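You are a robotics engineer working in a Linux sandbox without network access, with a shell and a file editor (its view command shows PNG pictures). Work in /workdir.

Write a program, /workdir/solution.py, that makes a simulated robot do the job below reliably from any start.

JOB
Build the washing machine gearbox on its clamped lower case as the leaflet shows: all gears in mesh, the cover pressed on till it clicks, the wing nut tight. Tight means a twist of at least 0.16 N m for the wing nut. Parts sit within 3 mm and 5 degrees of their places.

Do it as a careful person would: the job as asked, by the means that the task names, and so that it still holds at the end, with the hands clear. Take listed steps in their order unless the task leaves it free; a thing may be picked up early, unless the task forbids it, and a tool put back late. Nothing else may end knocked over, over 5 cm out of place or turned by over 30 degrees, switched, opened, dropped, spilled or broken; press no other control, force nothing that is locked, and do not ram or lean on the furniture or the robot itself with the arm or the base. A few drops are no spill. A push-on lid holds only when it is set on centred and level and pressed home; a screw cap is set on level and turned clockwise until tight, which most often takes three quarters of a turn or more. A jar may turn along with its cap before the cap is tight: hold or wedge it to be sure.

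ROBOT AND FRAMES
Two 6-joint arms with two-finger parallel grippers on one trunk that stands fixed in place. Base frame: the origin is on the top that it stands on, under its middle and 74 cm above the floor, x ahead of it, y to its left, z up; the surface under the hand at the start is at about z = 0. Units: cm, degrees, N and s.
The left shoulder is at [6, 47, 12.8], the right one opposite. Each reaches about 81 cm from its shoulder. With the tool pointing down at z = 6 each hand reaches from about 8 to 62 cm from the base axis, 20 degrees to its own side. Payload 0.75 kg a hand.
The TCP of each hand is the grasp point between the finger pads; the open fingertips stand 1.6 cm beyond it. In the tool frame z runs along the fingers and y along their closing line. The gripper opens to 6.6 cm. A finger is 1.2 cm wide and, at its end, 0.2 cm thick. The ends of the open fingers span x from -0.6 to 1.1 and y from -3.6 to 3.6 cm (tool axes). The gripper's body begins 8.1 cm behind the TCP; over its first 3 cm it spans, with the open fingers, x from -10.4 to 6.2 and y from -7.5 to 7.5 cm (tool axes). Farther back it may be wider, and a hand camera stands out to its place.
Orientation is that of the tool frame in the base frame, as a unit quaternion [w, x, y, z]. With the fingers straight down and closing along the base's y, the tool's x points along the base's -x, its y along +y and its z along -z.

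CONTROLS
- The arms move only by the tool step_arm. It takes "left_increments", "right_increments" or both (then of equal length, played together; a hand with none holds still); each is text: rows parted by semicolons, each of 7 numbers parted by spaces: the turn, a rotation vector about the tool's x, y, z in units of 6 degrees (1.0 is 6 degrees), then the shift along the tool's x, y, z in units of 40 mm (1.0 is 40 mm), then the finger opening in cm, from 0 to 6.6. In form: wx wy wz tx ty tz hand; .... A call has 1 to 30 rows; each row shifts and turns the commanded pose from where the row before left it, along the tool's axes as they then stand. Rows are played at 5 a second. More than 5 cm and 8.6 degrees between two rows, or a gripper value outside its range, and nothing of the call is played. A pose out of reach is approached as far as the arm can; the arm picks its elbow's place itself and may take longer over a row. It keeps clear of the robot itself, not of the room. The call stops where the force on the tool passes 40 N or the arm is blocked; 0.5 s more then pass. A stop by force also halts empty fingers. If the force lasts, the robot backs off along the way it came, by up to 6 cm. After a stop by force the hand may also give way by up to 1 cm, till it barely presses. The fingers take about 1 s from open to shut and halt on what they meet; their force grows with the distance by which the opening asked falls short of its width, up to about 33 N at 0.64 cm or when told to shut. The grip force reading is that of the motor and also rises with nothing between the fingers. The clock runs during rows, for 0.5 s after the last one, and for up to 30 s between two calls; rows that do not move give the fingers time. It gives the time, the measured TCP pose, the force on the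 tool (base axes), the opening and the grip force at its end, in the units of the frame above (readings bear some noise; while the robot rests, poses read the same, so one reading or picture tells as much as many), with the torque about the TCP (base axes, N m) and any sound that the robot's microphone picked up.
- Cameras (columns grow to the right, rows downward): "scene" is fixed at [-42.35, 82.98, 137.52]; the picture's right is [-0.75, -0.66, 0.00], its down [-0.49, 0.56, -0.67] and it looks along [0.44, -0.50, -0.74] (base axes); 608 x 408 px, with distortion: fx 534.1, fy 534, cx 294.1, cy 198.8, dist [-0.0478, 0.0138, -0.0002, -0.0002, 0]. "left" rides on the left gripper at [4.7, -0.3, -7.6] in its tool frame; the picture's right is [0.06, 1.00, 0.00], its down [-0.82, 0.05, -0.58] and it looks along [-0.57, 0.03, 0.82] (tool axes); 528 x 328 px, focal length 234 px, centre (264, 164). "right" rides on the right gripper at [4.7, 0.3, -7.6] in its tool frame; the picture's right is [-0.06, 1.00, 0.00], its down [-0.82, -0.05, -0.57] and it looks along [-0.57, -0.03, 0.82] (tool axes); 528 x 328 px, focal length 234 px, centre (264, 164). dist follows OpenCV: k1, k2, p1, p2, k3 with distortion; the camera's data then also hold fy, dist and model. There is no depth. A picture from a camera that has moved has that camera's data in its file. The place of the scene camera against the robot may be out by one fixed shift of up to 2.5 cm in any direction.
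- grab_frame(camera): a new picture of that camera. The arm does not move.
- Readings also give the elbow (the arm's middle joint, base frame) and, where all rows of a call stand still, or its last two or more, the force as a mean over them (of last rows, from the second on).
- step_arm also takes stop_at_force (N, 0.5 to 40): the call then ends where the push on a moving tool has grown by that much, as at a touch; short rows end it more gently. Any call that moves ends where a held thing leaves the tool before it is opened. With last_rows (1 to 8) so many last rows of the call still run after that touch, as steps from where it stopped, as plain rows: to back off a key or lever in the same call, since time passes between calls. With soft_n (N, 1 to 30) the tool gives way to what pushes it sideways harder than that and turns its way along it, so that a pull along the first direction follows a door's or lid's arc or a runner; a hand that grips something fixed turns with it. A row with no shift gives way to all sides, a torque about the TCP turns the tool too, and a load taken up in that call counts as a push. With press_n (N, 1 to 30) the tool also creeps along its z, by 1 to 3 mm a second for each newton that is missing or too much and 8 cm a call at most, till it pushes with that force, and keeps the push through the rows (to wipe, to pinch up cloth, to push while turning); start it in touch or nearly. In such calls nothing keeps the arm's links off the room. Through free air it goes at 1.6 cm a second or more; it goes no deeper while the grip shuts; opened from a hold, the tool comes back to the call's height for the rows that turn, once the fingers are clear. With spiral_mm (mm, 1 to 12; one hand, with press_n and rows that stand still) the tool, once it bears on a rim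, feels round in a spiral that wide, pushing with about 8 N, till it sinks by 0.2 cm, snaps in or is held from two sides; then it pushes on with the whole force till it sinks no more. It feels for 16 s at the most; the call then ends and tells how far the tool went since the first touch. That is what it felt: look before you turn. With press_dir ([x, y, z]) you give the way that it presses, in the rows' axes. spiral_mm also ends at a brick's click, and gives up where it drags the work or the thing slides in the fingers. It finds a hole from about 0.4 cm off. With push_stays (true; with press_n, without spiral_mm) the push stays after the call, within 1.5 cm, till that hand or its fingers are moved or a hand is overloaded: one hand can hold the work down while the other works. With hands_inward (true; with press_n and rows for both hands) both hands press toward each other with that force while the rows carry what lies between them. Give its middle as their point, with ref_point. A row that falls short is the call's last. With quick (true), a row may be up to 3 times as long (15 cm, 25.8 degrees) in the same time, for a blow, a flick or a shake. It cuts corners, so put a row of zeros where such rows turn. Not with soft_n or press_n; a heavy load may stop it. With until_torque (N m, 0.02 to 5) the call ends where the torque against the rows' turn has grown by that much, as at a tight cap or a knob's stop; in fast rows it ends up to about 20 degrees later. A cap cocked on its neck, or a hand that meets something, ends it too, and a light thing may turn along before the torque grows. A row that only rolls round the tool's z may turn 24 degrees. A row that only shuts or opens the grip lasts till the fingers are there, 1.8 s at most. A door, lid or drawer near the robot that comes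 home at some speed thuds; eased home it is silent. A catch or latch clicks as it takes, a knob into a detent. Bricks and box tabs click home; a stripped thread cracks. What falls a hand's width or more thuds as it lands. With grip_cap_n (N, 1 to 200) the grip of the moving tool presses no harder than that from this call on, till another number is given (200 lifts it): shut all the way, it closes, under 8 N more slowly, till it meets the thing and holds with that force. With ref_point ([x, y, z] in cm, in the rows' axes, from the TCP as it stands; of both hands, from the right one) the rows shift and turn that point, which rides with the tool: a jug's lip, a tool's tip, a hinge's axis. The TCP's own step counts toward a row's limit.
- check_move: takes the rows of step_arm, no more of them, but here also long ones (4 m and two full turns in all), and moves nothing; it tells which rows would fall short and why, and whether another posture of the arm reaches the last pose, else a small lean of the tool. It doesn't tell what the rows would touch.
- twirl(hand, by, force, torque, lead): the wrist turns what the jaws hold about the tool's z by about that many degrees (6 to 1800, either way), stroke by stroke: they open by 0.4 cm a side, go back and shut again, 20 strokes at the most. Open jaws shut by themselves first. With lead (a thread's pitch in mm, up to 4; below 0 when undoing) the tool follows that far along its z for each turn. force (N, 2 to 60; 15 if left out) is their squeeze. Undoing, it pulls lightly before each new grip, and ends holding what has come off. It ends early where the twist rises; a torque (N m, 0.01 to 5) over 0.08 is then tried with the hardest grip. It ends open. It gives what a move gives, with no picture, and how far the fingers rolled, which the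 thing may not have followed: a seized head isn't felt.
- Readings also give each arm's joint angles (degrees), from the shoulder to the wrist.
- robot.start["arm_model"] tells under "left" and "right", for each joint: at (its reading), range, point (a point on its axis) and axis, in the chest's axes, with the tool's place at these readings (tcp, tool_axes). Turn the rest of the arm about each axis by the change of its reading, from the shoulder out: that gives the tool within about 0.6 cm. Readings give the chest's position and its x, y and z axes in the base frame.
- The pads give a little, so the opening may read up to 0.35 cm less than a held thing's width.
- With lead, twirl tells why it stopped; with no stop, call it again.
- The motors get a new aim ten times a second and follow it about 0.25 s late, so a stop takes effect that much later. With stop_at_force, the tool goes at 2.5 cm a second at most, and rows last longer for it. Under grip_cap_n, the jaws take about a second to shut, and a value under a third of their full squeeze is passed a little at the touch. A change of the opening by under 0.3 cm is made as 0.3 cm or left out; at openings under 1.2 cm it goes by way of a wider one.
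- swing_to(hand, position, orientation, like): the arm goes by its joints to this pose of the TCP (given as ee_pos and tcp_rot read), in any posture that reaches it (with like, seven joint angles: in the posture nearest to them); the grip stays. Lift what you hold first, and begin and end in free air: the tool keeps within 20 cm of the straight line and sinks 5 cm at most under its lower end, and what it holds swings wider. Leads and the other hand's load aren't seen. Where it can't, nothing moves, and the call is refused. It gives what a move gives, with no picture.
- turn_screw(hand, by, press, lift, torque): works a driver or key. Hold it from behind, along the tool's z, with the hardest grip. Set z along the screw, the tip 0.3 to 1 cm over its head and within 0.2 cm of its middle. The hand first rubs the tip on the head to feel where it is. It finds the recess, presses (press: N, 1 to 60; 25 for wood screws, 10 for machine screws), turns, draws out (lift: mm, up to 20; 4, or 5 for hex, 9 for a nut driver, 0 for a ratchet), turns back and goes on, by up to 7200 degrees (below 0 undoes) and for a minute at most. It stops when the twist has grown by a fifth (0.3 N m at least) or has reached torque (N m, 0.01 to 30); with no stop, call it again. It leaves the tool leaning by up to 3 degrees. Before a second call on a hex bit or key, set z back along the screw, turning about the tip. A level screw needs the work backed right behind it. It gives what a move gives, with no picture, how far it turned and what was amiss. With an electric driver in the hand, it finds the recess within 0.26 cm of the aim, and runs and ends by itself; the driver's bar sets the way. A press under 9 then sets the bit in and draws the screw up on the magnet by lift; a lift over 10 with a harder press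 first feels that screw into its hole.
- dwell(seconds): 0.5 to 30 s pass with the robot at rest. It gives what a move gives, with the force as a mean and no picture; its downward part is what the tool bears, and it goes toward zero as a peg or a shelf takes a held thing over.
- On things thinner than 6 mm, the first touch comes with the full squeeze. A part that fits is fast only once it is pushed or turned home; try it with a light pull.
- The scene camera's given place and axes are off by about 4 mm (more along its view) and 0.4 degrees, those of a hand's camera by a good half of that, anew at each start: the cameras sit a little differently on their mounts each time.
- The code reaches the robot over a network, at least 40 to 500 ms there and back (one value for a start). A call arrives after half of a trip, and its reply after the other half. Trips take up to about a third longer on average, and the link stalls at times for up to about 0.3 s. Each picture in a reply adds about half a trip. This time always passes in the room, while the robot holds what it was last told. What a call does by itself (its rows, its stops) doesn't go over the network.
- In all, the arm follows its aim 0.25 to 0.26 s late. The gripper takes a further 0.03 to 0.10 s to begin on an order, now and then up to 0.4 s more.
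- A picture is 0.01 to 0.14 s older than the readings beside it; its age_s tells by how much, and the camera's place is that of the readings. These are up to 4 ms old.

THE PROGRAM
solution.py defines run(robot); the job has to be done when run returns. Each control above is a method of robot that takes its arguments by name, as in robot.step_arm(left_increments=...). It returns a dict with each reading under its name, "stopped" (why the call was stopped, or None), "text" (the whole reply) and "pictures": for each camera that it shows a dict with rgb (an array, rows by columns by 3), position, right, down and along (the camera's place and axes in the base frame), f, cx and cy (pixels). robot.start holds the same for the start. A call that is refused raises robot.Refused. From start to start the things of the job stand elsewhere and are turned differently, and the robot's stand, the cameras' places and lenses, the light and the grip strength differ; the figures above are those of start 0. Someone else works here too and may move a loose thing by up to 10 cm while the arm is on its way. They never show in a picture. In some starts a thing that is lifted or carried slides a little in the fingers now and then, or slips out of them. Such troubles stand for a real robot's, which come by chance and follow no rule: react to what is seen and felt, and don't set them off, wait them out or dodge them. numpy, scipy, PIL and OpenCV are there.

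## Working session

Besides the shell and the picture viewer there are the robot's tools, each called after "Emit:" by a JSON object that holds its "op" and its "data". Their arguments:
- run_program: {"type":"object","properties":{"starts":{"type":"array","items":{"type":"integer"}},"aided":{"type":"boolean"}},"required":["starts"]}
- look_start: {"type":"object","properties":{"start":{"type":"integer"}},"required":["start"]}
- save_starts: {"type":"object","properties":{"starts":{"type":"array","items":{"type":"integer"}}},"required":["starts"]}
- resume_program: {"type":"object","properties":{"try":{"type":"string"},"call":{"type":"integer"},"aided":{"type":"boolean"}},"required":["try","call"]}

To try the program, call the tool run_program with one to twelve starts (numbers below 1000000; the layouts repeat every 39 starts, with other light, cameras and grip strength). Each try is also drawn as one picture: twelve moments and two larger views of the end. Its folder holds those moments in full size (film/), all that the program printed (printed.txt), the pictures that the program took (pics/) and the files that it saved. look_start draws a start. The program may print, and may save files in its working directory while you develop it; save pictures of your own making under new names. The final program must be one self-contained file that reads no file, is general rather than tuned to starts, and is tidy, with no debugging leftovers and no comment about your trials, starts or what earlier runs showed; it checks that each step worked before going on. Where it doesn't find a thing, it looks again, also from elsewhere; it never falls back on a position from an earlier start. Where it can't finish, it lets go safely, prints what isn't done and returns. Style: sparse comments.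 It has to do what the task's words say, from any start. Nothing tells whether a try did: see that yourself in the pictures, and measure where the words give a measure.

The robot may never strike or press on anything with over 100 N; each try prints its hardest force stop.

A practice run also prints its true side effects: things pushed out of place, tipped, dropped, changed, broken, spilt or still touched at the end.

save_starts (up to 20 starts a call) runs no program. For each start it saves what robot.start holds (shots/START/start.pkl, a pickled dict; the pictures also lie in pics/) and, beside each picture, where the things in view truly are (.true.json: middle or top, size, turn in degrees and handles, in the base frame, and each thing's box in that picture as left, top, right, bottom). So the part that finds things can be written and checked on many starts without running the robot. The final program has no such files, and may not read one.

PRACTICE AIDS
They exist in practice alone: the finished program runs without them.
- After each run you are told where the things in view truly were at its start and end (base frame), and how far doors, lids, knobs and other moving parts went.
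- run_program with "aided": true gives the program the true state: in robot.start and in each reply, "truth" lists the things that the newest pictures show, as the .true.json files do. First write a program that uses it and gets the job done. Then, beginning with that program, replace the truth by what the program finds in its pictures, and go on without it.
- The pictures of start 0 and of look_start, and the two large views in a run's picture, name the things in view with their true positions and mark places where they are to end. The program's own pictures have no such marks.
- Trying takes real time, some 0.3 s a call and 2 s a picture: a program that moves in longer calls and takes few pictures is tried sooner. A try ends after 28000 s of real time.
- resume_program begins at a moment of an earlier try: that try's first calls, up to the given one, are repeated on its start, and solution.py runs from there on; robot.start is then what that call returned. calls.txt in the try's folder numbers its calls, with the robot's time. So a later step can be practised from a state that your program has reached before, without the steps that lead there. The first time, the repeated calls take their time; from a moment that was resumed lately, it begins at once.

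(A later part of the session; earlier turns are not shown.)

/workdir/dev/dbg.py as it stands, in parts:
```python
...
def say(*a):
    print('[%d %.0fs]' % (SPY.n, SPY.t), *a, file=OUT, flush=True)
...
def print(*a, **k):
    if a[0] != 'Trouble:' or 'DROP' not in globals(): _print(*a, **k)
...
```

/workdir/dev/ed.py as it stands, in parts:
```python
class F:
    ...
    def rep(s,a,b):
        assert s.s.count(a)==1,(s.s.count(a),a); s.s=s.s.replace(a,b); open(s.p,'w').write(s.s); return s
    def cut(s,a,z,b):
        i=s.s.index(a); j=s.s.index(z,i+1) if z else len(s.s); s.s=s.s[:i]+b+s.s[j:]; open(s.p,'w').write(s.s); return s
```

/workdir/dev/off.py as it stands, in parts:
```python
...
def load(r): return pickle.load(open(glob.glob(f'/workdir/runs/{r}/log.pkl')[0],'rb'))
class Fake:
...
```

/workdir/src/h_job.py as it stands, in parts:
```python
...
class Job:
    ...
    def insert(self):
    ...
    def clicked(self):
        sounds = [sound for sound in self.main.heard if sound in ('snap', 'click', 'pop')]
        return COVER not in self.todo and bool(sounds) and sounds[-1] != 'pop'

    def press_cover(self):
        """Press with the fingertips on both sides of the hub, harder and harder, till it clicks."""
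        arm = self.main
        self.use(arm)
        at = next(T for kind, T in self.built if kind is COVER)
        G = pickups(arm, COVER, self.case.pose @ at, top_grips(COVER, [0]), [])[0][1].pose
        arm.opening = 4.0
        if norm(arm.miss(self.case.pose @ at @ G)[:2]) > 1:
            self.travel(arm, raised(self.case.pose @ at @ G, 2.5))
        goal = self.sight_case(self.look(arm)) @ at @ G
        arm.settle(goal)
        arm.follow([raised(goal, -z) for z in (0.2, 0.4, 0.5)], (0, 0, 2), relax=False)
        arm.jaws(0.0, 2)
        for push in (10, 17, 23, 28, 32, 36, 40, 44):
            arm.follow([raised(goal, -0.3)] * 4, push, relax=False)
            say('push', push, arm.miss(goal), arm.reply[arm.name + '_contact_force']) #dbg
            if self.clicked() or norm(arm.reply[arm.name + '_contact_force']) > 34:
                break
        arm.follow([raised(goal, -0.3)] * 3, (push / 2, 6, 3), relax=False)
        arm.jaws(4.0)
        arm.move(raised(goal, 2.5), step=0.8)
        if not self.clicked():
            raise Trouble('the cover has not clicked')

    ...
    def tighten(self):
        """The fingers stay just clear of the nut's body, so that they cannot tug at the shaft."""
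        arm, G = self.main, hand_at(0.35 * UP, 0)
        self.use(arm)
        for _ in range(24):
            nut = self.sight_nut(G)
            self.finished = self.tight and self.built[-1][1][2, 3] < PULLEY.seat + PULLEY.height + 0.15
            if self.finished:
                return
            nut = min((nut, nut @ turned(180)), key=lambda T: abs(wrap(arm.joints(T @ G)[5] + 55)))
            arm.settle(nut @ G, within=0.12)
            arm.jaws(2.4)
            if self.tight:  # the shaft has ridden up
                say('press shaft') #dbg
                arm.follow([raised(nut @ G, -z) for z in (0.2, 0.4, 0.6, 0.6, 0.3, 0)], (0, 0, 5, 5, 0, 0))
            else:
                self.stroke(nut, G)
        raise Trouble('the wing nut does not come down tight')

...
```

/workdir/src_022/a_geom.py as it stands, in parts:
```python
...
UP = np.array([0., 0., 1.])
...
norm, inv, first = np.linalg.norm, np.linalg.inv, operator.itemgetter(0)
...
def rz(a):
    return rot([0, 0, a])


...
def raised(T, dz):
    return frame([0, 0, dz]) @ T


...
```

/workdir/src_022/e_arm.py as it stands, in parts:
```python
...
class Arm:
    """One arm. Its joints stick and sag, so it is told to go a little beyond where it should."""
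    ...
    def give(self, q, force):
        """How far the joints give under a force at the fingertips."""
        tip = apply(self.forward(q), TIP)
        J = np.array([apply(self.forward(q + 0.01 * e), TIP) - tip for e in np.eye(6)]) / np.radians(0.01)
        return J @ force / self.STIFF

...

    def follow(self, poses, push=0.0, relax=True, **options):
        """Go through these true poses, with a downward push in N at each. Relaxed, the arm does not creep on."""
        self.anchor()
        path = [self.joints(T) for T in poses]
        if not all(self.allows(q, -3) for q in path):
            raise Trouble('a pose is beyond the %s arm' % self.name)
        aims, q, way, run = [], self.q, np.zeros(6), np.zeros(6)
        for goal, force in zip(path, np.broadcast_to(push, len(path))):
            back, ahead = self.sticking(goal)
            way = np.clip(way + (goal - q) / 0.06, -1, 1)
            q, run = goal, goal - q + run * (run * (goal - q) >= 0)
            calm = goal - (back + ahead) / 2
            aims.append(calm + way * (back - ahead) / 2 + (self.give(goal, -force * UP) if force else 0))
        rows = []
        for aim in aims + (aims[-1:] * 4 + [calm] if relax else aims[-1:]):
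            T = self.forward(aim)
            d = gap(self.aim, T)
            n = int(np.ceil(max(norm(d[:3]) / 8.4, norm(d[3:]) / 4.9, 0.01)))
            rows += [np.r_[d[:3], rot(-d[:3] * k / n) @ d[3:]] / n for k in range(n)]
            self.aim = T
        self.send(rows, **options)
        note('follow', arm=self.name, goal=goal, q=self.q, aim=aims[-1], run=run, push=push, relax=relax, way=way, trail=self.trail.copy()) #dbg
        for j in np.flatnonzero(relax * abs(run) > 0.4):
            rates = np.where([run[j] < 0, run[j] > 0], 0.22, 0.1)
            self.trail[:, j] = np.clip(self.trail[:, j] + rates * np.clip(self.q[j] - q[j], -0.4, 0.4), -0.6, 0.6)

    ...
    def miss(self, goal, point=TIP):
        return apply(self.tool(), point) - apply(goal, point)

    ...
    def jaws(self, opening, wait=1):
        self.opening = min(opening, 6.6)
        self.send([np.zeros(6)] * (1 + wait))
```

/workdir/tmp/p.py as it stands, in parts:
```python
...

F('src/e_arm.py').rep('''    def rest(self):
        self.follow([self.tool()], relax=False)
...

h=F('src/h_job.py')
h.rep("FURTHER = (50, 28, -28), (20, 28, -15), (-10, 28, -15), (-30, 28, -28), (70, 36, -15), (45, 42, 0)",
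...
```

Emit:
{"op": "run_program", "data": {"starts": [40,41,48,49,51,52,53,54,82,84,86,89], "aided": true}}

```text
start 40: the program ran to its end; ended at 1091 s after 499 calls; force stops 0; side effects: none; picture: runs/022_start40/film.png
truly, at the start (base frame, cm): planet carrier middle [45.0, 16.6, 1.6], turned 95.0 degrees; planet gear middle [19.8, -10.4, 1.2], turned -31.0 degrees; planet gear middle [11.4, 18.1, 1.2], turned 34.0 degrees; planet gear middle [15.4, 2.2, 1.2], turned 160.0 degrees; planet gear middle [47.2, 2.5, 1.2], turned 26.0 degrees; sun gear shaft middle [34.5, 11.7, 4.0], turned 57.0 degrees; ring gear middle [53.7, 32.2, 0.8], turned -108.0 degrees; belt pulley middle [20.5, -31.3, 1.1], turned 173.0 degrees; gearbox cover middle [47.2, -23.4, 1.4], turned -96.0 degrees; wing nut middle [36.7, -40.8, 1.1], turned -121.0 degrees; leaflet middle [64.8, -1.3, 13.3], turned -90.0 degrees; white relay middle [37.7, 46.7, 1.9], turned -90.0 degrees; buzzer middle [42.7, 45.5, 1.8], turned -90.0 degrees; ceramic fuse middle [32.7, 52.5, 2.1], turned -90.0 degrees; control card middle [42.7, 51.0, 2.5], turned -90.0 degrees; rectifier module middle [37.7, 53.0, 2.1], turned -90.0 degrees
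truly, at the end (base frame, cm): planet carrier middle [38.7, -6.0, 3.8], turned -2.0 degrees; ring gear middle [38.7, -6.0, 3.8], turned -90.0 degrees; belt pulley middle [38.7, -6.0, 8.7], turned -152.0 degrees; gearbox cover middle [38.7, -6.0, 6.0], turned -90.0 degrees; wing nut middle [38.7, -6.0, 10.9], turned -151.0 degrees; buzzer middle [42.7, 45.5, 1.8], turned -90.0 degrees; white relay middle [37.7, 46.7, 1.9], turned -90.0 degrees; control card middle [42.7, 51.0, 2.5], turned -90.0 degrees; rectifier module middle [37.7, 53.0, 2.1], turned -90.0 degrees; pink parts block middle [37.7, 52.5, 1.2], turned -90.0 degrees; ceramic fuse middle [32.7, 52.5, 2.1], turned -90.0 degrees; black film capacitor middle [42.7, 58.0, 2.5], turned -90.0 degrees; blue can capacitor middle [37.7, 58.7, 2.4], turned -90.0 degrees
The gearbox is built.
wall 1675 cpu 138 pics 121

start 41: the program ran to its end; ended at 1309 s after 527 calls; force stops 0; side effects: none; picture: runs/022_start41/film.png
truly, at the start (base frame, cm): planet carrier middle [35.6, 18.0, 1.6], turned 169.0 degrees; planet gear middle [22.0, 5.5, 1.2], turned -46.0 degrees; planet gear middle [14.9, 15.3, 1.2], turned 108.0 degrees; planet gear middle [14.8, -17.2, 1.2], turned 92.0 degrees; planet gear middle [47.9, 1.5, 1.2], turned 53.0 degrees; sun gear shaft middle [20.0, -3.1, 4.0], turned 140.0 degrees; ring gear middle [47.7, 32.1, 0.8], turned 162.0 degrees; belt pulley middle [40.8, -39.7, 1.1], turned -130.0 degrees; gearbox cover middle [35.6, -23.0, 1.4], turned 75.0 degrees; wing nut middle [13.6, -23.1, 1.1], turned -51.0 degrees; leaflet middle [64.7, -4.7, 13.3], turned -90.0 degrees; white relay middle [37.7, 46.7, 1.9], turned -90.0 degrees; buzzer middle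 [42.7, 45.5, 1.8], turned -90.0 degrees; ceramic fuse middle [32.7, 52.5, 2.1], turned -90.0 degrees; control card middle [42.7, 51.0, 2.5], turned -90.0 degrees; rectifier module middle [37.7, 53.0, 2.1], turned -90.0 degrees
truly, at the end (base frame, cm): ring gear middle [38.7, -6.0, 3.8], turned 90.0 degrees; belt pulley middle [38.7, -6.0, 8.7], turned -125.0 degrees; gearbox cover middle [38.7, -6.0, 6.0], turned 90.0 degrees; wing nut middle [38.7, -6.0, 10.9], turned -155.0 degrees; buzzer middle [42.7, 45.5, 1.8], turned -90.0 degrees; white relay middle [37.7, 46.7, 1.9], turned -90.0 degrees; control card middle [42.7, 51.0, 2.5], turned -90.0 degrees; rectifier module middle [37.7, 53.0, 2.1], turned -90.0 degrees; pink parts block middle [37.7, 52.5, 1.2], turned -90.0 degrees; ceramic fuse middle [32.7, 52.5, 2.1], turned -90.0 degrees; black film capacitor middle [42.7, 58.0, 2.5], turned -90.0 degrees; blue can capacitor middle [37.7, 58.7, 2.4], turned -90.0 degrees
The gearbox is built.
wall 1872 cpu 149 pics 127

start 48: the program ran to its end; ended at 1174 s after 537 calls; force stops 0; side effects: none; picture: runs/022_start48/film.png
truly, at the start (base frame, cm): planet carrier middle [28.1, -6.7, 1.6], turned -142.0 degrees; planet gear middle [26.9, -33.9, 1.2], turned -79.0 degrees; planet gear middle [19.1, -29.7, 1.2], turned 39.0 degrees; planet gear middle [26.1, 14.8, 1.2], turned -125.0 degrees; planet gear middle [17.5, -1.4, 1.2], turned 30.0 degrees; sun gear shaft middle [21.3, -20.3, 4.0], turned -161.0 degrees; ring gear middle [42.2, 18.0, 0.8], turned 165.0 degrees; belt pulley middle [30.6, -57.2, 1.1], turned 95.0 degrees; gearbox cover middle [36.8, -39.5, 1.4], turned -94.0 degrees; wing nut middle [9.3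, -31.6, 1.1], turned 170.0 degrees; leaflet middle [57.7, -13.7, 13.3], turned -90.0 degrees; buzzer middle [37.7, 30.5, 1.8], turned -90.0 degrees; white relay middle [32.7, 31.7, 1.9], turned -90.0 degrees; control card middle [37.7, 36.0, 2.5], turned -90.0 degrees; pink parts block middle [32.7, 37.5, 1.2], turned -90.0 degrees
truly, at the end (base frame, cm): planet carrier middle [33.7, -21.0, 3.8], turned 178.0 degrees; ring gear middle [33.7, -21.0, 3.8], turned 90.0 degrees; belt pulley middle [33.7, -21.0, 8.7], turned 138.0 degrees; gearbox cover middle [33.7, -21.0, 6.0], turned -90.0 degrees; wing nut middle [33.7, -21.0, 10.9], turned 28.0 degrees; control card middle [37.7, 36.0, 2.5], turned -90.0 degrees; buzzer middle [37.7, 30.5, 1.8], turned -90.0 degrees; pink parts block middle [32.7, 37.5, 1.2], turned -90.0 degrees; white relay middle [32.7, 31.7, 1.9], turned -90.0 degrees; leaflet middle [58.8, 63.0, 13.3], turned -90.0 degrees; leaflet middle [57.7, -13.7, 13.3], turned -90.0 degrees
Trouble: the right arm stopped: stopped in row 1 (right hand): the held thing left the tool; the commanded pose is now the measured one
The gearbox is built.
wall 1851 cpu 144 pics 117

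start 49: the program ran to its end; ended at 1052 s after 504 calls; force stops 1, the hardest at 40 N; side effects: none; picture: runs/022_start49/film.png
truly, at the start (base frame, cm): planet carrier middle [44.9, 7.2, 1.6], turned -93.0 degrees; planet gear middle [36.2, 9.5, 1.2], turned 75.0 degrees; planet gear middle [15.4, 12.2, 1.2], turned 11.0 degrees; planet gear middle [18.2, -4.3, 1.2], turned -39.0 degrees; planet gear middle [22.4, 7.2, 1.2], turned 156.0 degrees; sun gear shaft middle [29.9, 25.9, 4.0], turned 122.0 degrees; ring gear middle [48.3, 23.9, 0.8], turned -113.0 degrees; belt pulley middle [13.1, -31.7, 1.1], turned -143.0 degrees; gearbox cover middle [41.1, -33.1, 1.4], turned -102.0 degrees; wing nut middle [30.9, -8.4, 1.1], turned -128.0 degrees; white relay middle [37.7, 41.7, 1.9], turned -90.0 degrees; buzzer middle [42.7, 40.5, 1.8], turned -90.0 degrees; leaflet middle [61.9, -13.5, 13.3], turned -90.0 degrees; control card middle [42.7, 46.0, 2.5], turned -90.0 degrees; ceramic fuse middle [32.7, 47.5, 2.1], turned -90.0 degrees; rectifier module middle [37.7, 48.0, 2.1], turned -90.0 degrees
truly, at the end (base frame, cm): planet gear middle [35.7, -10.9, 4.2], turned -20.0 degrees; ring gear middle [38.7, -11.0, 3.8], turned -90.0 degrees; belt pulley middle [38.7, -11.0, 8.7], turned 169.0 degrees; gearbox cover middle [38.7, -11.0, 6.0], turned -90.0 degrees; wing nut middle [38.7, -11.0, 10.9], turned 42.0 degrees; control card middle [42.7, 46.0, 2.5], turned -90.0 degrees; buzzer middle [42.7, 40.5, 1.8], turned -90.0 degrees; white relay middle [37.7, 41.7, 1.9], turned -90.0 degrees; rectifier module middle [37.7, 48.0, 2.1], turned -90.0 degrees; black film capacitor middle [42.7, 53.0, 2.5], turned -90.0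 degrees; pink parts block middle [37.7, 47.5, 1.2], turned -90.0 degrees; ceramic fuse middle [32.7, 47.5, 2.1], turned -90.0 degrees; blue can capacitor middle [37.7, 53.7, 2.4], turned -90.0 degrees; leaflet middle [61.9, -13.5, 13.3], turned -90.0 degrees; leaflet middle [63.8, 73.0, 13.3], turned -90.0 degrees
Trouble: the right arm stopped: stopped in row 5 (right hand): the force on the tool passed its limit at 40 N (the readings are from after the stop); the commanded pose is now the measured one
The gearbox is built.
wall 1673 cpu 142 pics 122

start 51: the program ran to its end; ended at 1159 s after 500 calls; force stops 0; side effects: none; picture: runs/022_start51/film.png
truly, at the start (base frame, cm): planet carrier middle [43.1, -3.1, 1.6], turned 150.0 degrees; planet gear middle [28.8, 20.0, 1.2], turned 22.0 degrees; planet gear middle [29.2, -8.2, 1.2], turned -153.0 degrees; planet gear middle [17.6, -13.5, 1.2], turned -18.0 degrees; planet gear middle [47.6, -23.0, 1.2], turned -18.0 degrees; sun gear shaft middle [28.9, 3.7, 4.0], turned 36.0 degrees; ring gear middle [45.3, 22.6, 0.8], turned 168.0 degrees; belt pulley middle [31.4, -44.5, 1.1], turned 91.0 degrees; gearbox cover middle [43.5, -37.5, 1.4], turned 85.0 degrees; wing nut middle [25.3, -19.5, 1.1], turned -81.0 degrees; leaflet middle [63.0, -22.7, 13.3], turned -90.0 degrees; white relay middle [37.7, 36.7, 1.9], turned -90.0 degrees; buzzer middle [42.7, 35.5, 1.8], turned -90.0 degrees
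truly, at the end (base frame, cm): ring gear middle [38.7, -16.0, 3.8], turned 90.0 degrees; belt pulley middle [38.7, -16.0, 8.7], turned 123.0 degrees; gearbox cover middle [38.7, -16.0, 6.0], turned 90.0 degrees; wing nut middle [38.7, -16.0, 10.9], turned -147.0 degrees; control card middle [42.7, 41.0, 2.5], turned -90.0 degrees; rectifier module middle [37.7, 43.0, 2.1], turned -90.0 degrees; white relay middle [37.7, 36.7, 1.9], turned -90.0 degrees; buzzer middle [42.7, 35.5, 1.8], turned -90.0 degrees; black film capacitor middle [42.7, 48.0, 2.5], turned -90.0 degrees; blue can capacitor middle [37.7, 48.7, 2.4], turned -90.0 degrees; ceramic fuse middle [32.7, 42.5, 2.1], turned -90.0 degrees; pink parts block middle [37.7, 42.5, 1.2], turned -90.0 degrees; leaflet middle [63.0, -22.7, 13.3], turned -90.0 degrees; leaflet middle [63.8, 68.0, 13.3], turned -90.0 degrees
Trouble: the ring gear is not where it was
Trouble: the right arm stopped: out of reach
The gearbox is built.
wall 1781 cpu 143 pics 119

start 52: the program ran to its end; ended at 1148 s after 492 calls; force stops 0; side effects: none; picture: runs/022_start52/film.png
truly, at the start (base frame, cm): planet carrier middle [32.8, 2.8, 1.6], turned -83.0 degrees; planet gear middle [23.5, -23.1, 1.2], turned -13.0 degrees; planet gear middle [21.5, -2.8, 1.2], turned 157.0 degrees; planet gear middle [24.2, 10.3, 1.2], turned -150.0 degrees; planet gear middle [16.3, 9.7, 1.2], turned -20.0 degrees; sun gear shaft middle [32.4, 15.1, 4.0], turned -79.0 degrees; ring gear middle [47.6, 24.5, 0.8], turned -51.0 degrees; belt pulley middle [20.9, -12.6, 1.1], turned -5.0 degrees; gearbox cover middle [10.1, -28.6, 1.4], turned 109.0 degrees; wing nut middle [42.3, -7.4, 1.1], turned -128.0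 degrees; leaflet middle [59.8, -10.4, 13.3], turned -89.0 degrees; buzzer middle [37.7, 40.5, 1.8], turned -90.0 degrees; white relay middle [32.7, 41.7, 1.9], turned -90.0 degrees; control card middle [37.7, 46.0, 2.5], turned -90.0 degrees; pink parts block middle [32.7, 47.5, 1.2], turned -90.0 degrees
truly, at the end (base frame, cm): planet carrier middle [33.7, -11.0, 3.8], turned -92.0 degrees; planet gear middle [33.9, -8.0, 4.2], turned 160.0 degrees; planet gear middle [30.7, -10.8, 4.2], turned -19.0 degrees; sun gear shaft middle [33.7, -11.0, 7.0], turned -139.0 degrees; ring gear middle [33.7, -11.0, 3.8], turned -90.0 degrees; belt pulley middle [33.7, -11.0, 8.7], turned -59.0 degrees; gearbox cover middle [33.7, -11.0, 6.0], turned 90.0 degrees; wing nut middle [33.7, -11.0, 10.9], turned -143.0 degrees; pink parts block middle [32.7, 47.5, 1.2], turned -90.0 degrees; leaflet middle [59.8, -10.4, 13.3], turned -89.0 degrees
The gearbox is built.
wall 1792 cpu 146 pics 116

start 53: the program ran to its end; ended at 1036 s after 482 calls; force stops 0; side effects: none; picture: runs/022_start53/film.png
truly, at the start (base frame, cm): planet carrier middle [41.4, 6.8, 1.6], turned -85.0 degrees; planet gear middle [18.3, -15.5, 1.2], turned -58.0 degrees; planet gear middle [22.5, 5.8, 1.2], turned 109.0 degrees; planet gear middle [23.4, -3.5, 1.2], turned 107.0 degrees; planet gear middle [38.6, -18.1, 1.2], turned -25.0 degrees; sun gear shaft middle [26.4, 27.9, 4.0], turned -162.0 degrees; ring gear middle [42.2, 27.7, 0.8], turned -35.0 degrees; belt pulley middle [17.3, -30.7, 1.1], turned 151.0 degrees; gearbox cover middle [44.2, -33.8, 1.4], turned -83.0 degrees; wing nut middle [13.3, -1.2, 1.1], turned 167.0 degrees; leaflet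 middle [62.7, -7.0, 13.3], turned -88.0 degrees
truly, at the end (base frame, cm): planet carrier middle [38.7, -6.0, 3.8], turned -92.0 degrees; planet gear middle [35.7, -5.9, 4.2], turned 10.0 degrees; sun gear shaft middle [38.7, -6.0, 7.0], turned 132.0 degrees; ring gear middle [38.7, -6.0, 3.8], turned -90.0 degrees; belt pulley middle [38.7, -6.0, 8.7], turned 81.0 degrees; gearbox cover middle [38.7, -6.0, 6.0], turned -90.0 degrees; wing nut middle [38.7, -6.0, 10.9], turned -155.0 degrees; rectifier module middle [37.7, 53.0, 2.1], turned -90.0 degrees; ceramic fuse middle [32.7, 52.5, 2.1], turned -90.0 degrees; pink parts block middle [37.7, 52.5, 1.2], turned -90.0 degrees; leaflet middle [62.7, -7.0, 13.3], turned -88.0 degrees
The gearbox is built.
wall 1644 cpu 142 pics 116

start 54: the program ran to its end; ended at 1178 s after 483 calls; force stops 0; side effects: none; picture: runs/022_start54/film.png
truly, at the start (base frame, cm): planet carrier middle [45.8, -0.4, 1.6], turned 0.0 degrees; planet gear middle [30.4, -9.6, 1.2], turned -144.0 degrees; planet gear middle [17.0, 0.6, 1.2], turned 42.0 degrees; planet gear middle [29.0, -29.0, 1.2], turned -64.0 degrees; planet gear middle [32.7, 8.5, 1.2], turned 151.0 degrees; sun gear shaft middle [30.8, 1.1, 4.0], turned 29.0 degrees; ring gear middle [57.4, 16.3, 0.8], turned 25.0 degrees; belt pulley middle [18.7, -31.5, 1.1], turned 2.0 degrees; gearbox cover middle [41.0, -39.5, 1.4], turned -97.0 degrees; wing nut middle [22.7, -20.4, 1.1], turned 176.0 degrees; leaflet middle [63.0, -15.0, 13.3], turned -94.0 degrees; buzzer middle [42.7, 35.5, 1.8], turned -90.0 degrees; white relay middle [37.7, 36.7, 1.9], turned -90.0 degrees; control card middle [42.7, 41.0, 2.5], turned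 -90.0 degrees; ceramic fuse middle [32.7, 42.5, 2.1], turned -90.0 degrees; rectifier module middle [37.7, 43.0, 2.1], turned -90.0 degrees
truly, at the end (base frame, cm): planet carrier middle [38.7, -16.0, 3.8], turned -2.0 degrees; planet gear middle [38.9, -13.0, 4.2], turned 10.0 degrees; planet gear middle [35.7, -15.8, 4.2], turned 131.0 degrees; sun gear shaft middle [38.7, -16.0, 7.0], turned -19.0 degrees; ring gear middle [38.7, -16.0, 3.8], turned -90.0 degrees; belt pulley middle [38.7, -16.0, 8.7], turned -41.0 degrees; gearbox cover middle [38.7, -16.0, 6.0], turned -90.0 degrees; wing nut middle [38.7, -16.0, 10.9], turned -150.0 degrees; control card middle [42.7, 41.0, 2.5], turned -90.0 degrees; rectifier module middle [37.7, 43.0, 2.1], turned -90.0 degrees; black film capacitor middle [42.7, 48.0, 2.5], turned -90.0 degrees; white relay middle [37.7, 36.7, 1.9], turned -90.0 degrees; buzzer middle [42.7, 35.5, 1.8], turned -90.0 degrees; blue can capacitor middle [37.7, 48.7, 2.4], turned -90.0 degrees; ceramic fuse middle [32.7, 42.5, 2.1], turned -90.0 degrees; pink parts block middle [37.7, 42.5, 1.2], turned -90.0 degrees
Trouble: the right arm stopped: stopped in row 6 (right hand): the held thing left the tool; the commanded pose is now the measured one
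The gearbox is built.
wall 1737 cpu 156 pics 117

start 82: the program ran to its end; ended at 1012 s after 492 calls; force stops 0; side effects: none; picture: runs/022_start82/film.png
truly, at the start (base frame, cm): planet carrier middle [19.1, -18.3, 1.6], turned 96.0 degrees; planet gear middle [21.8, -7.0, 1.2], turned -151.0 degrees; planet gear middle [31.0, 0.0, 1.2], turned 17.0 degrees; planet gear middle [25.0, 2.1, 1.2], turned 95.0 degrees; planet gear middle [37.1, -12.0, 1.2], turned -135.0 degrees; sun gear shaft middle [28.1, -13.3, 4.0], turned 78.0 degrees; ring gear middle [47.6, 5.7, 0.8], turned 80.0 degrees; belt pulley middle [35.2, -60.0, 1.1], turned 55.0 degrees; gearbox cover middle [36.7, -42.4, 1.4], turned 139.0 degrees; wing nut middle [22.1, -52.3, 1.1], turned 6.0 degrees; blue can capacitor middle [37.7, 38.7, 2.4], turned -90.0 degrees; black film capacitor middle [42.7, 38.0, 2.5], turned -90.0 degrees; rectifier module middle [37.7, 33.0, 2.1], turned -90.0 degrees; control card middle [42.7, 31.0, 2.5], turned -90.0 degrees; ceramic fuse middle [32.7, 32.5, 2.1], turned -90.0 degrees; pink parts block middle [37.7, 32.5, 1.2], turned -90.0 degrees
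truly, at the end (base frame, cm): planet carrier middle [38.7, -26.0, 3.8], turned 88.0 degrees; planet gear middle [35.7, -25.9, 4.2], turned 10.0 degrees; planet gear middle [38.9, -23.0, 4.2], turned 70.0 degrees; planet gear middle [41.7, -26.2, 4.2], turned -140.0 degrees; sun gear shaft middle [38.7, -26.0, 7.0], turned 42.0 degrees; ring gear middle [38.7, -26.0, 3.8], turned 90.0 degrees; belt pulley middle [38.7, -26.0, 8.7], turned 91.0 degrees; gearbox cover middle [38.7, -26.0, 6.0], turned 90.0 degrees; wing nut middle [38.7, -26.0, 10.9], turned 10.0 degrees; black film capacitor middle [42.7, 38.0, 2.5], turned -90.0 degrees; rectifier module middle [37.7, 33.0, 2.1], turned -90.0 degrees; control card middle [42.7, 31.0, 2.5], turned -90.0 degrees; ceramic fuse middle [32.7, 32.5, 2.1], turned -90.0 degrees; pink parts block middle [37.7, 32.5, 1.2], turned -90.0 degrees; white relay middle [37.7, 26.7, 1.9], turned -90.0 degrees; buzzer middle [42.7, 25.5, 1.8], turned -90.0 degrees
The gearbox is built.
wall 1616 cpu 148 pics 119

start 84: the program ran to its end; ended at 1043 s after 492 calls; force stops 0; side effects: none; picture: runs/022_start84/film.png
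truly, at the start (base frame, cm): planet carrier middle [22.7, -28.2, 1.6], turned 107.0 degrees; planet gear middle [29.7, -4.5, 1.2], turned 104.0 degrees; planet gear middle [32.7, 1.9, 1.2], turned -176.0 degrees; planet gear middle [38.3, 1.4, 1.2], turned -154.0 degrees; planet gear middle [19.1, -4.5, 1.2], turned -92.0 degrees; sun gear shaft middle [12.3, 8.3, 4.0], turned 168.0 degrees; ring gear middle [47.4, 17.6, 0.8], turned 70.0 degrees; belt pulley middle [26.0, -57.7, 1.1], turned -99.0 degrees; gearbox cover middle [40.1, -42.7, 1.4], turned -73.0 degrees; wing nut middle [18.3, -37.6, 1.1], turned 61.0 degrees; blue can capacitor middle [37.7, 43.7, 2.4], turned -90.0 degrees; black film capacitor middle [42.7, 43.0, 2.5], turned -90.0 degrees; rectifier module middle [37.7, 38.0, 2.1], turned -90.0 degrees; control card middle [42.7, 36.0, 2.5], turned -90.0 degrees; pink parts block middle [37.7, 37.5, 1.2], turned -90.0 degrees; white relay middle [37.7, 31.7, 1.9], turned -90.0 degrees
truly, at the end (base frame, cm): sun gear shaft middle [38.7, -21.0, 7.0], turned 132.0 degrees; ring gear middle [38.7, -21.0, 3.8], turned 90.0 degrees; belt pulley middle [38.7, -21.0, 8.7], turned -45.0 degrees; gearbox cover middle [38.7, -21.0, 6.0], turned -90.0 degrees; wing nut middle [38.7, -21.0, 10.9], turned 31.0 degrees; pink parts block middle [37.7, 37.5, 1.2], turned -90.0 degrees; white relay middle [37.7, 31.7, 1.9], turned -90.0 degrees; buzzer middle [42.7, 30.5, 1.8], turned -90.0 degrees; leaflet middle [63.0, -18.8, 13.3], turned -92.0 degrees
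The gearbox is built.
wall 1617 cpu 141 pics 117

start 86: the program ran to its end; ended at 1219 s after 503 calls; force stops 0; side effects: none; picture: runs/022_start86/film.png
truly, at the start (base frame, cm): planet carrier middle [38.7, 11.3, 1.6], turned 0.0 degrees; planet gear middle [37.2, -0.6, 1.2], turned -177.0 degrees; planet gear middle [23.6, 3.1, 1.2], turned -27.0 degrees; planet gear middle [17.8, -15.9, 1.2], turned 152.0 degrees; planet gear middle [14.5, 5.4, 1.2], turned -114.0 degrees; sun gear shaft middle [26.5, 20.1, 4.0], turned -128.0 degrees; ring gear middle [40.7, 29.1, 0.8], turned 88.0 degrees; belt pulley middle [24.7, -52.7, 1.1], turned 47.0 degrees; gearbox cover middle [6.9, -26.7, 1.4], turned -80.0 degrees; wing nut middle [43.1, -30.0, 1.1], turned 130.0 degrees; leaflet middle [58.8, -11.0, 13.3], turned -90.0 degrees; white relay middle [32.7, 41.7, 1.9], turned -90.0 degrees; buzzer middle [37.7, 40.5, 1.8], turned -90.0 degrees; control card middle [37.7, 46.0, 2.5], turned -90.0 degrees; ceramic fuse middle [27.7, 47.5, 2.1], turned -90.0 degrees; rectifier module middle [32.7, 48.0, 2.1], turned -90.0 degrees
truly, at the end (base frame, cm): planet carrier middle [33.7, -11.0, 3.8], turned -2.0 degrees; planet gear middle [30.7, -10.8, 4.2], turned -110.0 degrees; ring gear middle [33.7, -11.0, 3.8], turned 90.0 degrees; belt pulley middle [33.7, -11.0, 8.7], turned 91.0 degrees; gearbox cover middle [33.7, -11.0, 6.0], turned -90.0 degrees; wing nut middle [33.7, -11.0, 10.9], turned -148.0 degrees; buzzer middle [37.7, 40.5, 1.8], turned -90.0 degrees; control card middle [37.7, 46.0, 2.5], turned -90.0 degrees; white relay middle [32.7, 41.7, 1.9], turned -90.0 degrees; rectifier module middle [32.7, 48.0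, 2.1], turned -90.0 degrees; black film capacitor middle [37.7, 53.0, 2.5], turned -90.0 degrees; pink parts block middle [32.7, 47.5, 1.2], turned -90.0 degrees; blue can capacitor middle [32.7, 53.7, 2.4], turned -90.0 degrees; ceramic fuse middle [27.7, 47.5, 2.1], turned -90.0 degrees; leaflet middle [58.8, -11.0, 13.3], turned -90.0 degrees; leaflet middle [58.8, 73.0, 13.3], turned -90.0 degrees
Trouble: the right arm stopped: stopped in row 14 (right hand): the held thing left the tool; the commanded pose is now the measured one
The gearbox is built.
wall 1856 cpu 156 pics 123

start 89: the program ran to its end; ended at 1134 s after 536 calls; force stops 0; side effects: none; picture: runs/022_start89/film.png
truly, at the start (base frame, cm): planet carrier middle [2.7, 20.6, 1.6], turned 170.0 degrees; planet gear middle [33.2, 19.1, 1.2], turned 94.0 degrees; planet gear middle [18.7, -11.2, 1.2], turned 22.0 degrees; planet gear middle [15.2, 1.7, 1.2], turned 74.0 degrees; planet gear middle [16.3, 9.8, 1.2], turned -100.0 degrees; sun gear shaft middle [35.6, 7.6, 4.0], turned -29.0 degrees; ring gear middle [21.4, 30.1, 0.8], turned 7.0 degrees; belt pulley middle [23.1, -48.1, 1.1], turned 120.0 degrees; gearbox cover middle [23.2, -26.5, 1.4], turned 104.0 degrees; wing nut middle [37.2, -0.8, 1.1], turned 87.0 degrees; leaflet middle [54.5, -7.8, 13.3], turned -92.0 degrees; buzzer middle [32.7, 45.5, 1.8], turned -90.0 degrees; white relay middle [27.7, 46.7, 1.9], turned -90.0 degrees; control card middle [32.7, 51.0, 2.5], turned -90.0 degrees; rectifier module middle [27.7, 53.0, 2.1], turned -90.0 degrees; pink parts block middle [27.7, 52.5, 1.2], turned -90.0 degrees
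truly, at the end (base frame, cm): planet carrier middle [28.7, -6.0, 3.8], turned -2.0 degrees; planet gear middle [25.7, -5.8, 4.2], turned -110.0 degrees; ring gear middle [28.7, -6.0, 3.8], turned 90.0 degrees; belt pulley middle [28.7, -6.0, 8.7], turned 158.0 degrees; gearbox cover middle [28.7, -6.0, 6.0], turned 90.0 degrees; wing nut middle [28.7, -6.0, 10.9], turned 38.0 degrees; buzzer middle [32.7, 45.5, 1.8], turned -90.0 degrees; rectifier module middle [27.7, 53.0, 2.1], turned -90.0 degrees; black film capacitor middle [32.7, 58.0, 2.5], turned -90.0 degrees; pink parts block middle [27.7, 52.5, 1.2], turned -90.0 degrees; blue can capacitor middle [27.7, 58.7, 2.4], turned -90.0 degrees; ceramic fuse middle [22.7, 52.5, 2.1], turned -90.0 degrees; leaflet middle [54.5, -7.8, 13.3], turned -92.0 degrees; leaflet middle [53.8, 78.0, 13.3], turned -90.0 degrees
The gearbox is built.
wall 1686 cpu 144 pics 128
```

```bash
cd /workdir; grep -B7 -A6 -m1 "TROUBLE" runs/022_start49/say.txt | sed -E 's/ +/ /g' | cut -c1-150; echo; grep -B1 -A2 "TROUBLE" runs/022_start51/say.txt | sed -E 's/ +/ /g' | cut -c1-260; echo; for f in runs/022_*/say.txt; do grep " push " $f | tail -1 | sed -E 's/ +/ /g'; done
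```

```text
[287 576s] push 10 [-0.04 0.06 -0.41] [3.8, 4.5, -1.7]
[288 578s] push 17 [-0.07 0.05 -0.4 ] [8.5, 9.7, 4.9]
[289 580s] push 23 [-0.07 0.07 -0.43] [0.2, 0.5, 18.0]
[290 581s] push 28 [-0.07 0.06 -0.42] [11.0, 13.0, 12.6]
[291 583s] push 32 [-0.07 0.07 -0.42] [13.3, 16.1, 16.6]
[292 584s] push 36 [-0.09 0.07 -0.43] [16.1, 18.5, 20.5]
[293 586s] TEXT stopped in row 5 (right hand): the force on the tool passed its limit at 40 N (the readings are from after the stop); the commanded po
[293 586s] TROUBLE the right arm stopped: stopped in row 5 (right hand): the force on the tool passed its limit at 40 N (the readings are from after t
[294 588s] TEXT None ['stops so far: 1, the hardest at 40 N']
[295 589s] TEXT None ['stops so far: 1, the hardest at 40 N']
[296 590s] TEXT None ['stops so far: 1, the hardest at 40 N']
[297 591s] TEXT None ['stops so far: 1, the hardest at 40 N']
[298 593s] TEXT None ['stops so far: 1, the hardest at 40 N']
[298 593s] ==== checkpoint belt pulley

[201 451s] stage left [23. 0.] cost 1.1 lean 0 width 1.19 tilt 0
[205 462s] TROUBLE the ring gear is not where it was
[212 476s] ==== checkpoint ring gear
[212 476s] plan ring gear [47.82 15.52] cost inf
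--
[487 1131s] TEXT None ["right hand out of reach, approached as far as the arm can: row 1 (row 1: the arm can't take that pose from this posture; short by 0.0 cm and 3.0 degrees)"]
[487 1131s] TROUBLE the right arm stopped: out of reach
[492 1138s] ==== checkpoint tighten
[499 1150s] seated wing nut 0.77 [ 0.16 -0.31 46.58 0.01 -0.03 -0.04] {T [-0.64 -0.23 -0.11] yaw 46 tilt 0/0.2 foot 9.8}

[324 676s] push 28 [ 0.05 0.05 -0.45] [7.1, 8.1, 29.2]
[347 831s] push 28 [-0.04 0. -0.4 ] [-0.8, -0.2, 26.5]
[301 650s] push 32 [-0.01 0.02 -0.46] [5.9, 5.9, 16.8]
[292 584s] push 36 [-0.09 0.07 -0.43] [16.1, 18.5, 20.5]
[310 690s] push 28 [-0.04 -0.08 -0.47] [1.6, 1.4, 29.1]
[308 696s] push 44 [ 0. 0.01 -0.53] [15.3, 20.7, 25.2]
[296 612s] push 28 [ 0.09 0.04 -0.36] [-1.4, -1.1, 21.9]
[305 720s] push 28 [-0.04 0. -0.42] [4.6, 4.8, 25.1]
[292 582s] push 28 [-0.18 -0.14 -0.5 ] [3.2, 1.9, 27.2]
[292 599s] push 28 [-0.1 -0.07 -0.46] [2.8, 2.2, 27.4]
[322 744s] push 23 [-0.03 0.07 -0.38] [0.0, 2.0, 28.3]
[335 684s] push 36 [-0.07 0.05 -0.53] [3.8, 9.2, 25.5]
```

```bash
cd /workdir; cat > tmp/pr.py <<'E'
import sys; sys.path.insert(0,'/workdir/dev')
from off import *
for run in sys.argv[1:]:
    L=load(run); a=Arm(Fake(L),'right'); print(run)
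    for c,e in zip(L,L[1:]):
        if e['tag']=='follow' and np.max(e['push'])>1.5 and c['tag']=='call':
            r=c['reply']; R=rz(-c['q'][0]); F=R@r['right_contact_force']; T=R@r['right_wrist_torque']
            print(np.max(e['push']),'q',c['q'][[1,2,4]],'aim-q',(e['aim']-c['q'])[[1,2,4]],'F',F,'Ty %.2f'%T[1],r.get('heard') or '')
E
python3 tmp/pr.py 022_start49 022_start52 022_start41
```

```text
022_start49
2 q [29.   77.46 70.89] aim-q [-0.05  0.17 -0.2 ] F [-2.12 -0.74  7.9 ] Ty 0.02 
10 q [28.98 77.44 71.  ] aim-q [-1.55 -0.24  0.61] F [ 5.89 -0.   -1.7 ] Ty -0.19 
17 q [28.87 77.59 70.89] aim-q [-0.37  0.12  0.78] F [12.89 -0.26  4.9 ] Ty 0.12 
23 q [29.07 77.33 71.18] aim-q [2.01 0.83 0.56] F [ 0.51  0.17 18.  ] Ty -0.31 
28 q [29.05 77.34 71.18] aim-q [0.24 1.27 0.6 ] F [17.03 -0.04 12.6 ] Ty 0.03 
32 q [29.07 77.31 71.19] aim-q [0.65 1.5  0.62] F [20.88  0.2  16.6 ] Ty 0.18 
36 q [28.83 77.73 70.71] aim-q [1.31 1.54 1.14] F [24.52 -0.37 20.5 ] Ty 0.27 
022_start52
2 q [22.6  87.98 66.65] aim-q [-0.03  0.31 -0.2 ] F [ 3.09  0.73 13.8 ] Ty 0.24 
10 q [22.47 88.08 66.76] aim-q [-1.16 -0.25  0.4 ] F [ 2.71  0.57 -3.1 ] Ty -0.24 
17 q [22.63 88.02 66.74] aim-q [0.74 0.33 0.49] F [ 3.03  0.81 11.8 ] Ty -0.18 
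23 q [22.6  88.01 66.76] aim-q [-0.33  0.76  0.52] F [11.42  0.05  8.7 ] Ty 0.05 
28 q [22.53 88.18 66.53] aim-q [0.24 0.95 0.81] F [11.59  1.32  9.4 ] Ty -0.19 
32 q [22.58 88.13 66.61] aim-q [1.2  1.3  0.77] F [ 8.83  0.98 16.6 ] Ty -0.20 
36 q [22.54 88.2  66.49] aim-q [1.02 1.51 0.92] F [16.77  1.13 20.9 ] Ty 0.11 
40 q [22.59 88.14 66.58] aim-q [1.66 1.86 0.88] F [18.86  1.87 23.3 ] Ty 0.07 
44 q [22.51 88.4  66.15] aim-q [1.85 1.89 1.35] F [25.74  0.41 25.2 ] Ty 0.31 snap
22.0 q [22.52 88.3  66.31] aim-q [-1.28 -0.96  0.77] F [ -4.24   0.27 -10.5 ] Ty -0.48 
022_start41
2 q [37.79 62.29 80.42] aim-q [ 0.19  0.24 -0.29] F [ 3.    0.14 12.2 ] Ty 0.22 
10 q [37.92 62.04 80.65] aim-q [ 0.88 -0.12  0.01] F [-6.85 -0.33  9.7 ] Ty -0.28 
17 q [37.71 62.45 80.23] aim-q [0.83 0.56 0.14] F [ 9.5   0.57 18.4 ] Ty 0.30 
23 q [37.68 62.5  80.24] aim-q [2.59 0.37 0.3 ] F [-6.27  0.54 19.6 ] Ty -0.16 
28 q [37.96 62.19 80.48] aim-q [2.88 1.04 0.02] F [-0.66  0.49 26.5 ] Ty -0.04 snap
14.0 q [37.96 62.18 80.5 ] aim-q [-2.   -0.76  0.21] F [ -4.41   0.64 -12.8 ] Ty -0.30 
```

```bash
cd /workdir; python3 - <<'E'
import sys; sys.path.insert(0,'/workdir/dev')
from ed import F
F('src/e_arm.py').rep("def follow(self, poses, push=0.0, relax=True, **options):","def follow(self, poses, forces=0.0, relax=True, **options):") \
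 .rep("with a downward push in N at each. Relaxed","bearing these forces at the fingertips. Relaxed") \
 .rep("np.broadcast_to(push, len(path))","np.broadcast_to(forces, (len(path), 3))") \
 .rep("calm + way * (back - ahead) / 2 + (self.give(goal, -force * UP) if force else 0))","calm + (self.give(goal, -force) if force.any() else way * (back - ahead) / 2))") \
 .rep("push=push,","push=forces,")
h=F('src/h_job.py')
h.cut("        arm.follow([raised(goal, -z) for z in (0.2, 0.4, 0.5)]","        arm.jaws(4.0)",'''        arm.follow([raised(goal, -z) for z in (0.2, 0.4, 0.5)], relax=False)
        arm.jaws(0.0, 2)
        touching, force = [raised(goal, -0.4)], 8 * UP
        arm.follow(touching * 2, force, relax=False)
        for push in (14, 20, 24, 27, 30, 32, 34, 35, 36):
            force = force + push * UP - arm.reply[arm.name + '_contact_force']
            arm.follow(touching * 4, force, relax=False)
            say('push', push, arm.miss(goal), arm.reply[arm.name + '_contact_force']) #dbg
            if self.clicked() or norm(arm.miss(touching[0])) > 0.6:
                break
        arm.follow(touching * 3, np.outer((0.5, 0.2, 0.05), force), relax=False)
''')
h.rep("                arm.follow([raised(nut @ G, -z) for z in (0.2, 0.4, 0.6, 0.6, 0.3, 0)], (0, 0, 5, 5, 0, 0))",
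"                dips, pushes = (0.2, 0.4, 0.6, 0.6, 0.3, 0), (0, 0, 13, 13, 0, 0)\n                arm.follow([raised(nut @ G, -z) for z in dips], np.outer(pushes, UP))")
E
python3 dev/calls.py 022_start51 483 488; grep -c "press shaft" runs/02[12]_*/say.txt runs/017_*/say.txt | grep -v ":0"; ls runs/022_start49/ck_* runs/022_start52/ck_* | tr '\n' ' '
```

```text
483 r step_ 3 tip [ 39.34 -15.81  10.27] q [43. 21. 82. -2. 79. 64.] q-aim [ 0.47  0.8  -0.34] F [-2.1, -2.9, -0.2] 0.35 w 2.48
484 r step_ 3 tip [ 39.35 -15.79  10.27] q [43. 21. 82. -2. 79. 67.] q-aim [ 0.55  0.68 -0.26] F [-3.2, -2.3, 1.2] 0.33 w 2.48
485 r step_ 3 tip [ 39.35 -15.79  10.26] q [43. 21. 82. -2. 79. 70.] q-aim [ 1.53 -0.   -0.1 ] F [4.6, 3.2, 0.0] 0.33 w 2.48
486 r step_ 3 tip [ 39.34 -15.8   10.24] q [43. 21. 82. -2. 79. 72.] q-aim [ 2.22  0.1  -0.01] F [5.9, 5.0, 0.2] 0.46 w 2.5
487 r step_ 2 tip [ 39.34 -15.77  10.23] q [43. 21. 82. -2. 79. 71.] q-aim [ 2.27  0.04 -0.01] F [2.5, 2.7, 1.7] 0.01 w 6.2
488 r swing 1 tip [ 39.34 -15.78  10.22] q [43. 21. 82. -2. 79. 71.] q-aim  F [-0.7, -0.1, -0.9] -0.02 w 6.2
runs/022_start49/ck_122.pkl runs/022_start49/ck_145.pkl runs/022_start49/ck_191.pkl runs/022_start49/ck_248.pkl runs/022_start49/ck_298.pkl runs/022_start49/ck_30.pkl runs/022_start49/ck_331.pkl runs/022_start49/ck_376.pkl runs/022_start49/ck_55.pkl runs/022_start49/ck_77.pkl runs/022_start49/ck_98.pkl runs/022_start52/ck_100.pkl runs/022_start52/ck_124.pkl runs/022_start52/ck_151.pkl runs/022_start52/ck_200.pkl runs/022_start52/ck_261.pkl runs/022_start52/ck_30.pkl runs/022_start52/ck_311.pkl runs/022_start52/ck_339.pkl runs/022_start52/ck_364.pkl runs/022_start52/ck_56.pkl runs/022_start52/ck_77.pkl 
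```

```bash
cd /workdir && ls && diff -r src src_022; wc -l src/*.py; cat build.py
```

```text
build.py
dev
pics
runs
shots
solution.py
src
src_014
src_016
src_022
start0
tmp
diff -r src/e_arm.py src_022/e_arm.py
152,153c152,153
<     def follow(self, poses, forces=0.0, relax=True, **options):
<         """Go through these true poses, bearing these forces at the fingertips. Relaxed, the arm does not creep on."""
---
>     def follow(self, poses, push=0.0, relax=True, **options):
>         """Go through these true poses, with a downward push in N at each. Relaxed, the arm does not creep on."""
159c159
<         for goal, force in zip(path, np.broadcast_to(forces, (len(path), 3))):
---
>         for goal, force in zip(path, np.broadcast_to(push, len(path))):
164c164
<             aims.append(calm + (self.give(goal, -force) if force.any() else way * (back - ahead) / 2))
---
>             aims.append(calm + way * (back - ahead) / 2 + (self.give(goal, -force * UP) if force else 0))
173c173
<         note('follow', arm=self.name, goal=goal, q=self.q, aim=aims[-1], run=run, push=forces, relax=relax, way=way, trail=self.trail.copy()) #dbg
---
>         note('follow', arm=self.name, goal=goal, q=self.q, aim=aims[-1], run=run, push=push, relax=relax, way=way, trail=self.trail.copy()) #dbg
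diff -r src/h_job.py src_022/h_job.py
567c567
<         arm.follow([raised(goal, -z) for z in (0.2, 0.4, 0.5)], relax=False)
---
>         arm.follow([raised(goal, -z) for z in (0.2, 0.4, 0.5)], (0, 0, 2), relax=False)
569,573c569,570
<         touching, force = [raised(goal, -0.4)], 8 * UP
<         arm.follow(touching * 2, force, relax=False)
<         for push in (14, 20, 24, 27, 30, 32, 34, 35, 36):
<             force = force + push * UP - arm.reply[arm.name + '_contact_force']
<             arm.follow(touching * 4, force, relax=False)
---
>         for push in (10, 17, 23, 28, 32, 36, 40, 44):
>             arm.follow([raised(goal, -0.3)] * 4, push, relax=False)
575c572
<             if self.clicked() or norm(arm.miss(touching[0])) > 0.6:
---
>             if self.clicked() or norm(arm.reply[arm.name + '_contact_force']) > 34:
577c574
<         arm.follow(touching * 3, np.outer((0.5, 0.2, 0.05), force), relax=False)
---
>         arm.follow([raised(goal, -0.3)] * 3, (push / 2, 6, 3), relax=False)
645,646c642
<                 dips, pushes = (0.2, 0.4, 0.6, 0.6, 0.3, 0), (0, 0, 13, 13, 0, 0)
<                 arm.follow([raised(nut @ G, -z) for z in dips], np.outer(pushes, UP))
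---
>                 arm.follow([raised(nut @ G, -z) for z in (0.2, 0.4, 0.6, 0.6, 0.3, 0)], (0, 0, 5, 5, 0, 0))
  105 src/a_geom.py
  108 src/b_shape.py
  220 src/c_parts.py
  262 src/d_view.py
  207 src/e_arm.py
  139 src/f_bench.py
   71 src/f_fallen.py
  133 src/g_plan.py
  742 src/h_job.py
 1987 total
"""build.py [final | dev [checkpoint.pkl] [extra.py]]"""
import sys, glob, base64, zlib
s = ''.join(open(f).read() for f in sorted(glob.glob('/workdir/src/*.py')))
if 'final' in sys.argv:
    s = ''.join(l for l in s.splitlines(True) if not l.rstrip().endswith('#dbg'))
else:
    for a in sys.argv[1:]:
        if a.endswith('.pkl'): s += '\nRESUME = %r\n' % base64.b64encode(zlib.compress(open(a, 'rb').read()))
        if a.endswith('.py'): s += open(a).read()
    s += open('/workdir/dev/dbg.py').read()
compile(s, 'solution.py', 'exec')
open('/workdir/solution.py', 'w').write(s)
print(len(s.splitlines()), 'lines')
```

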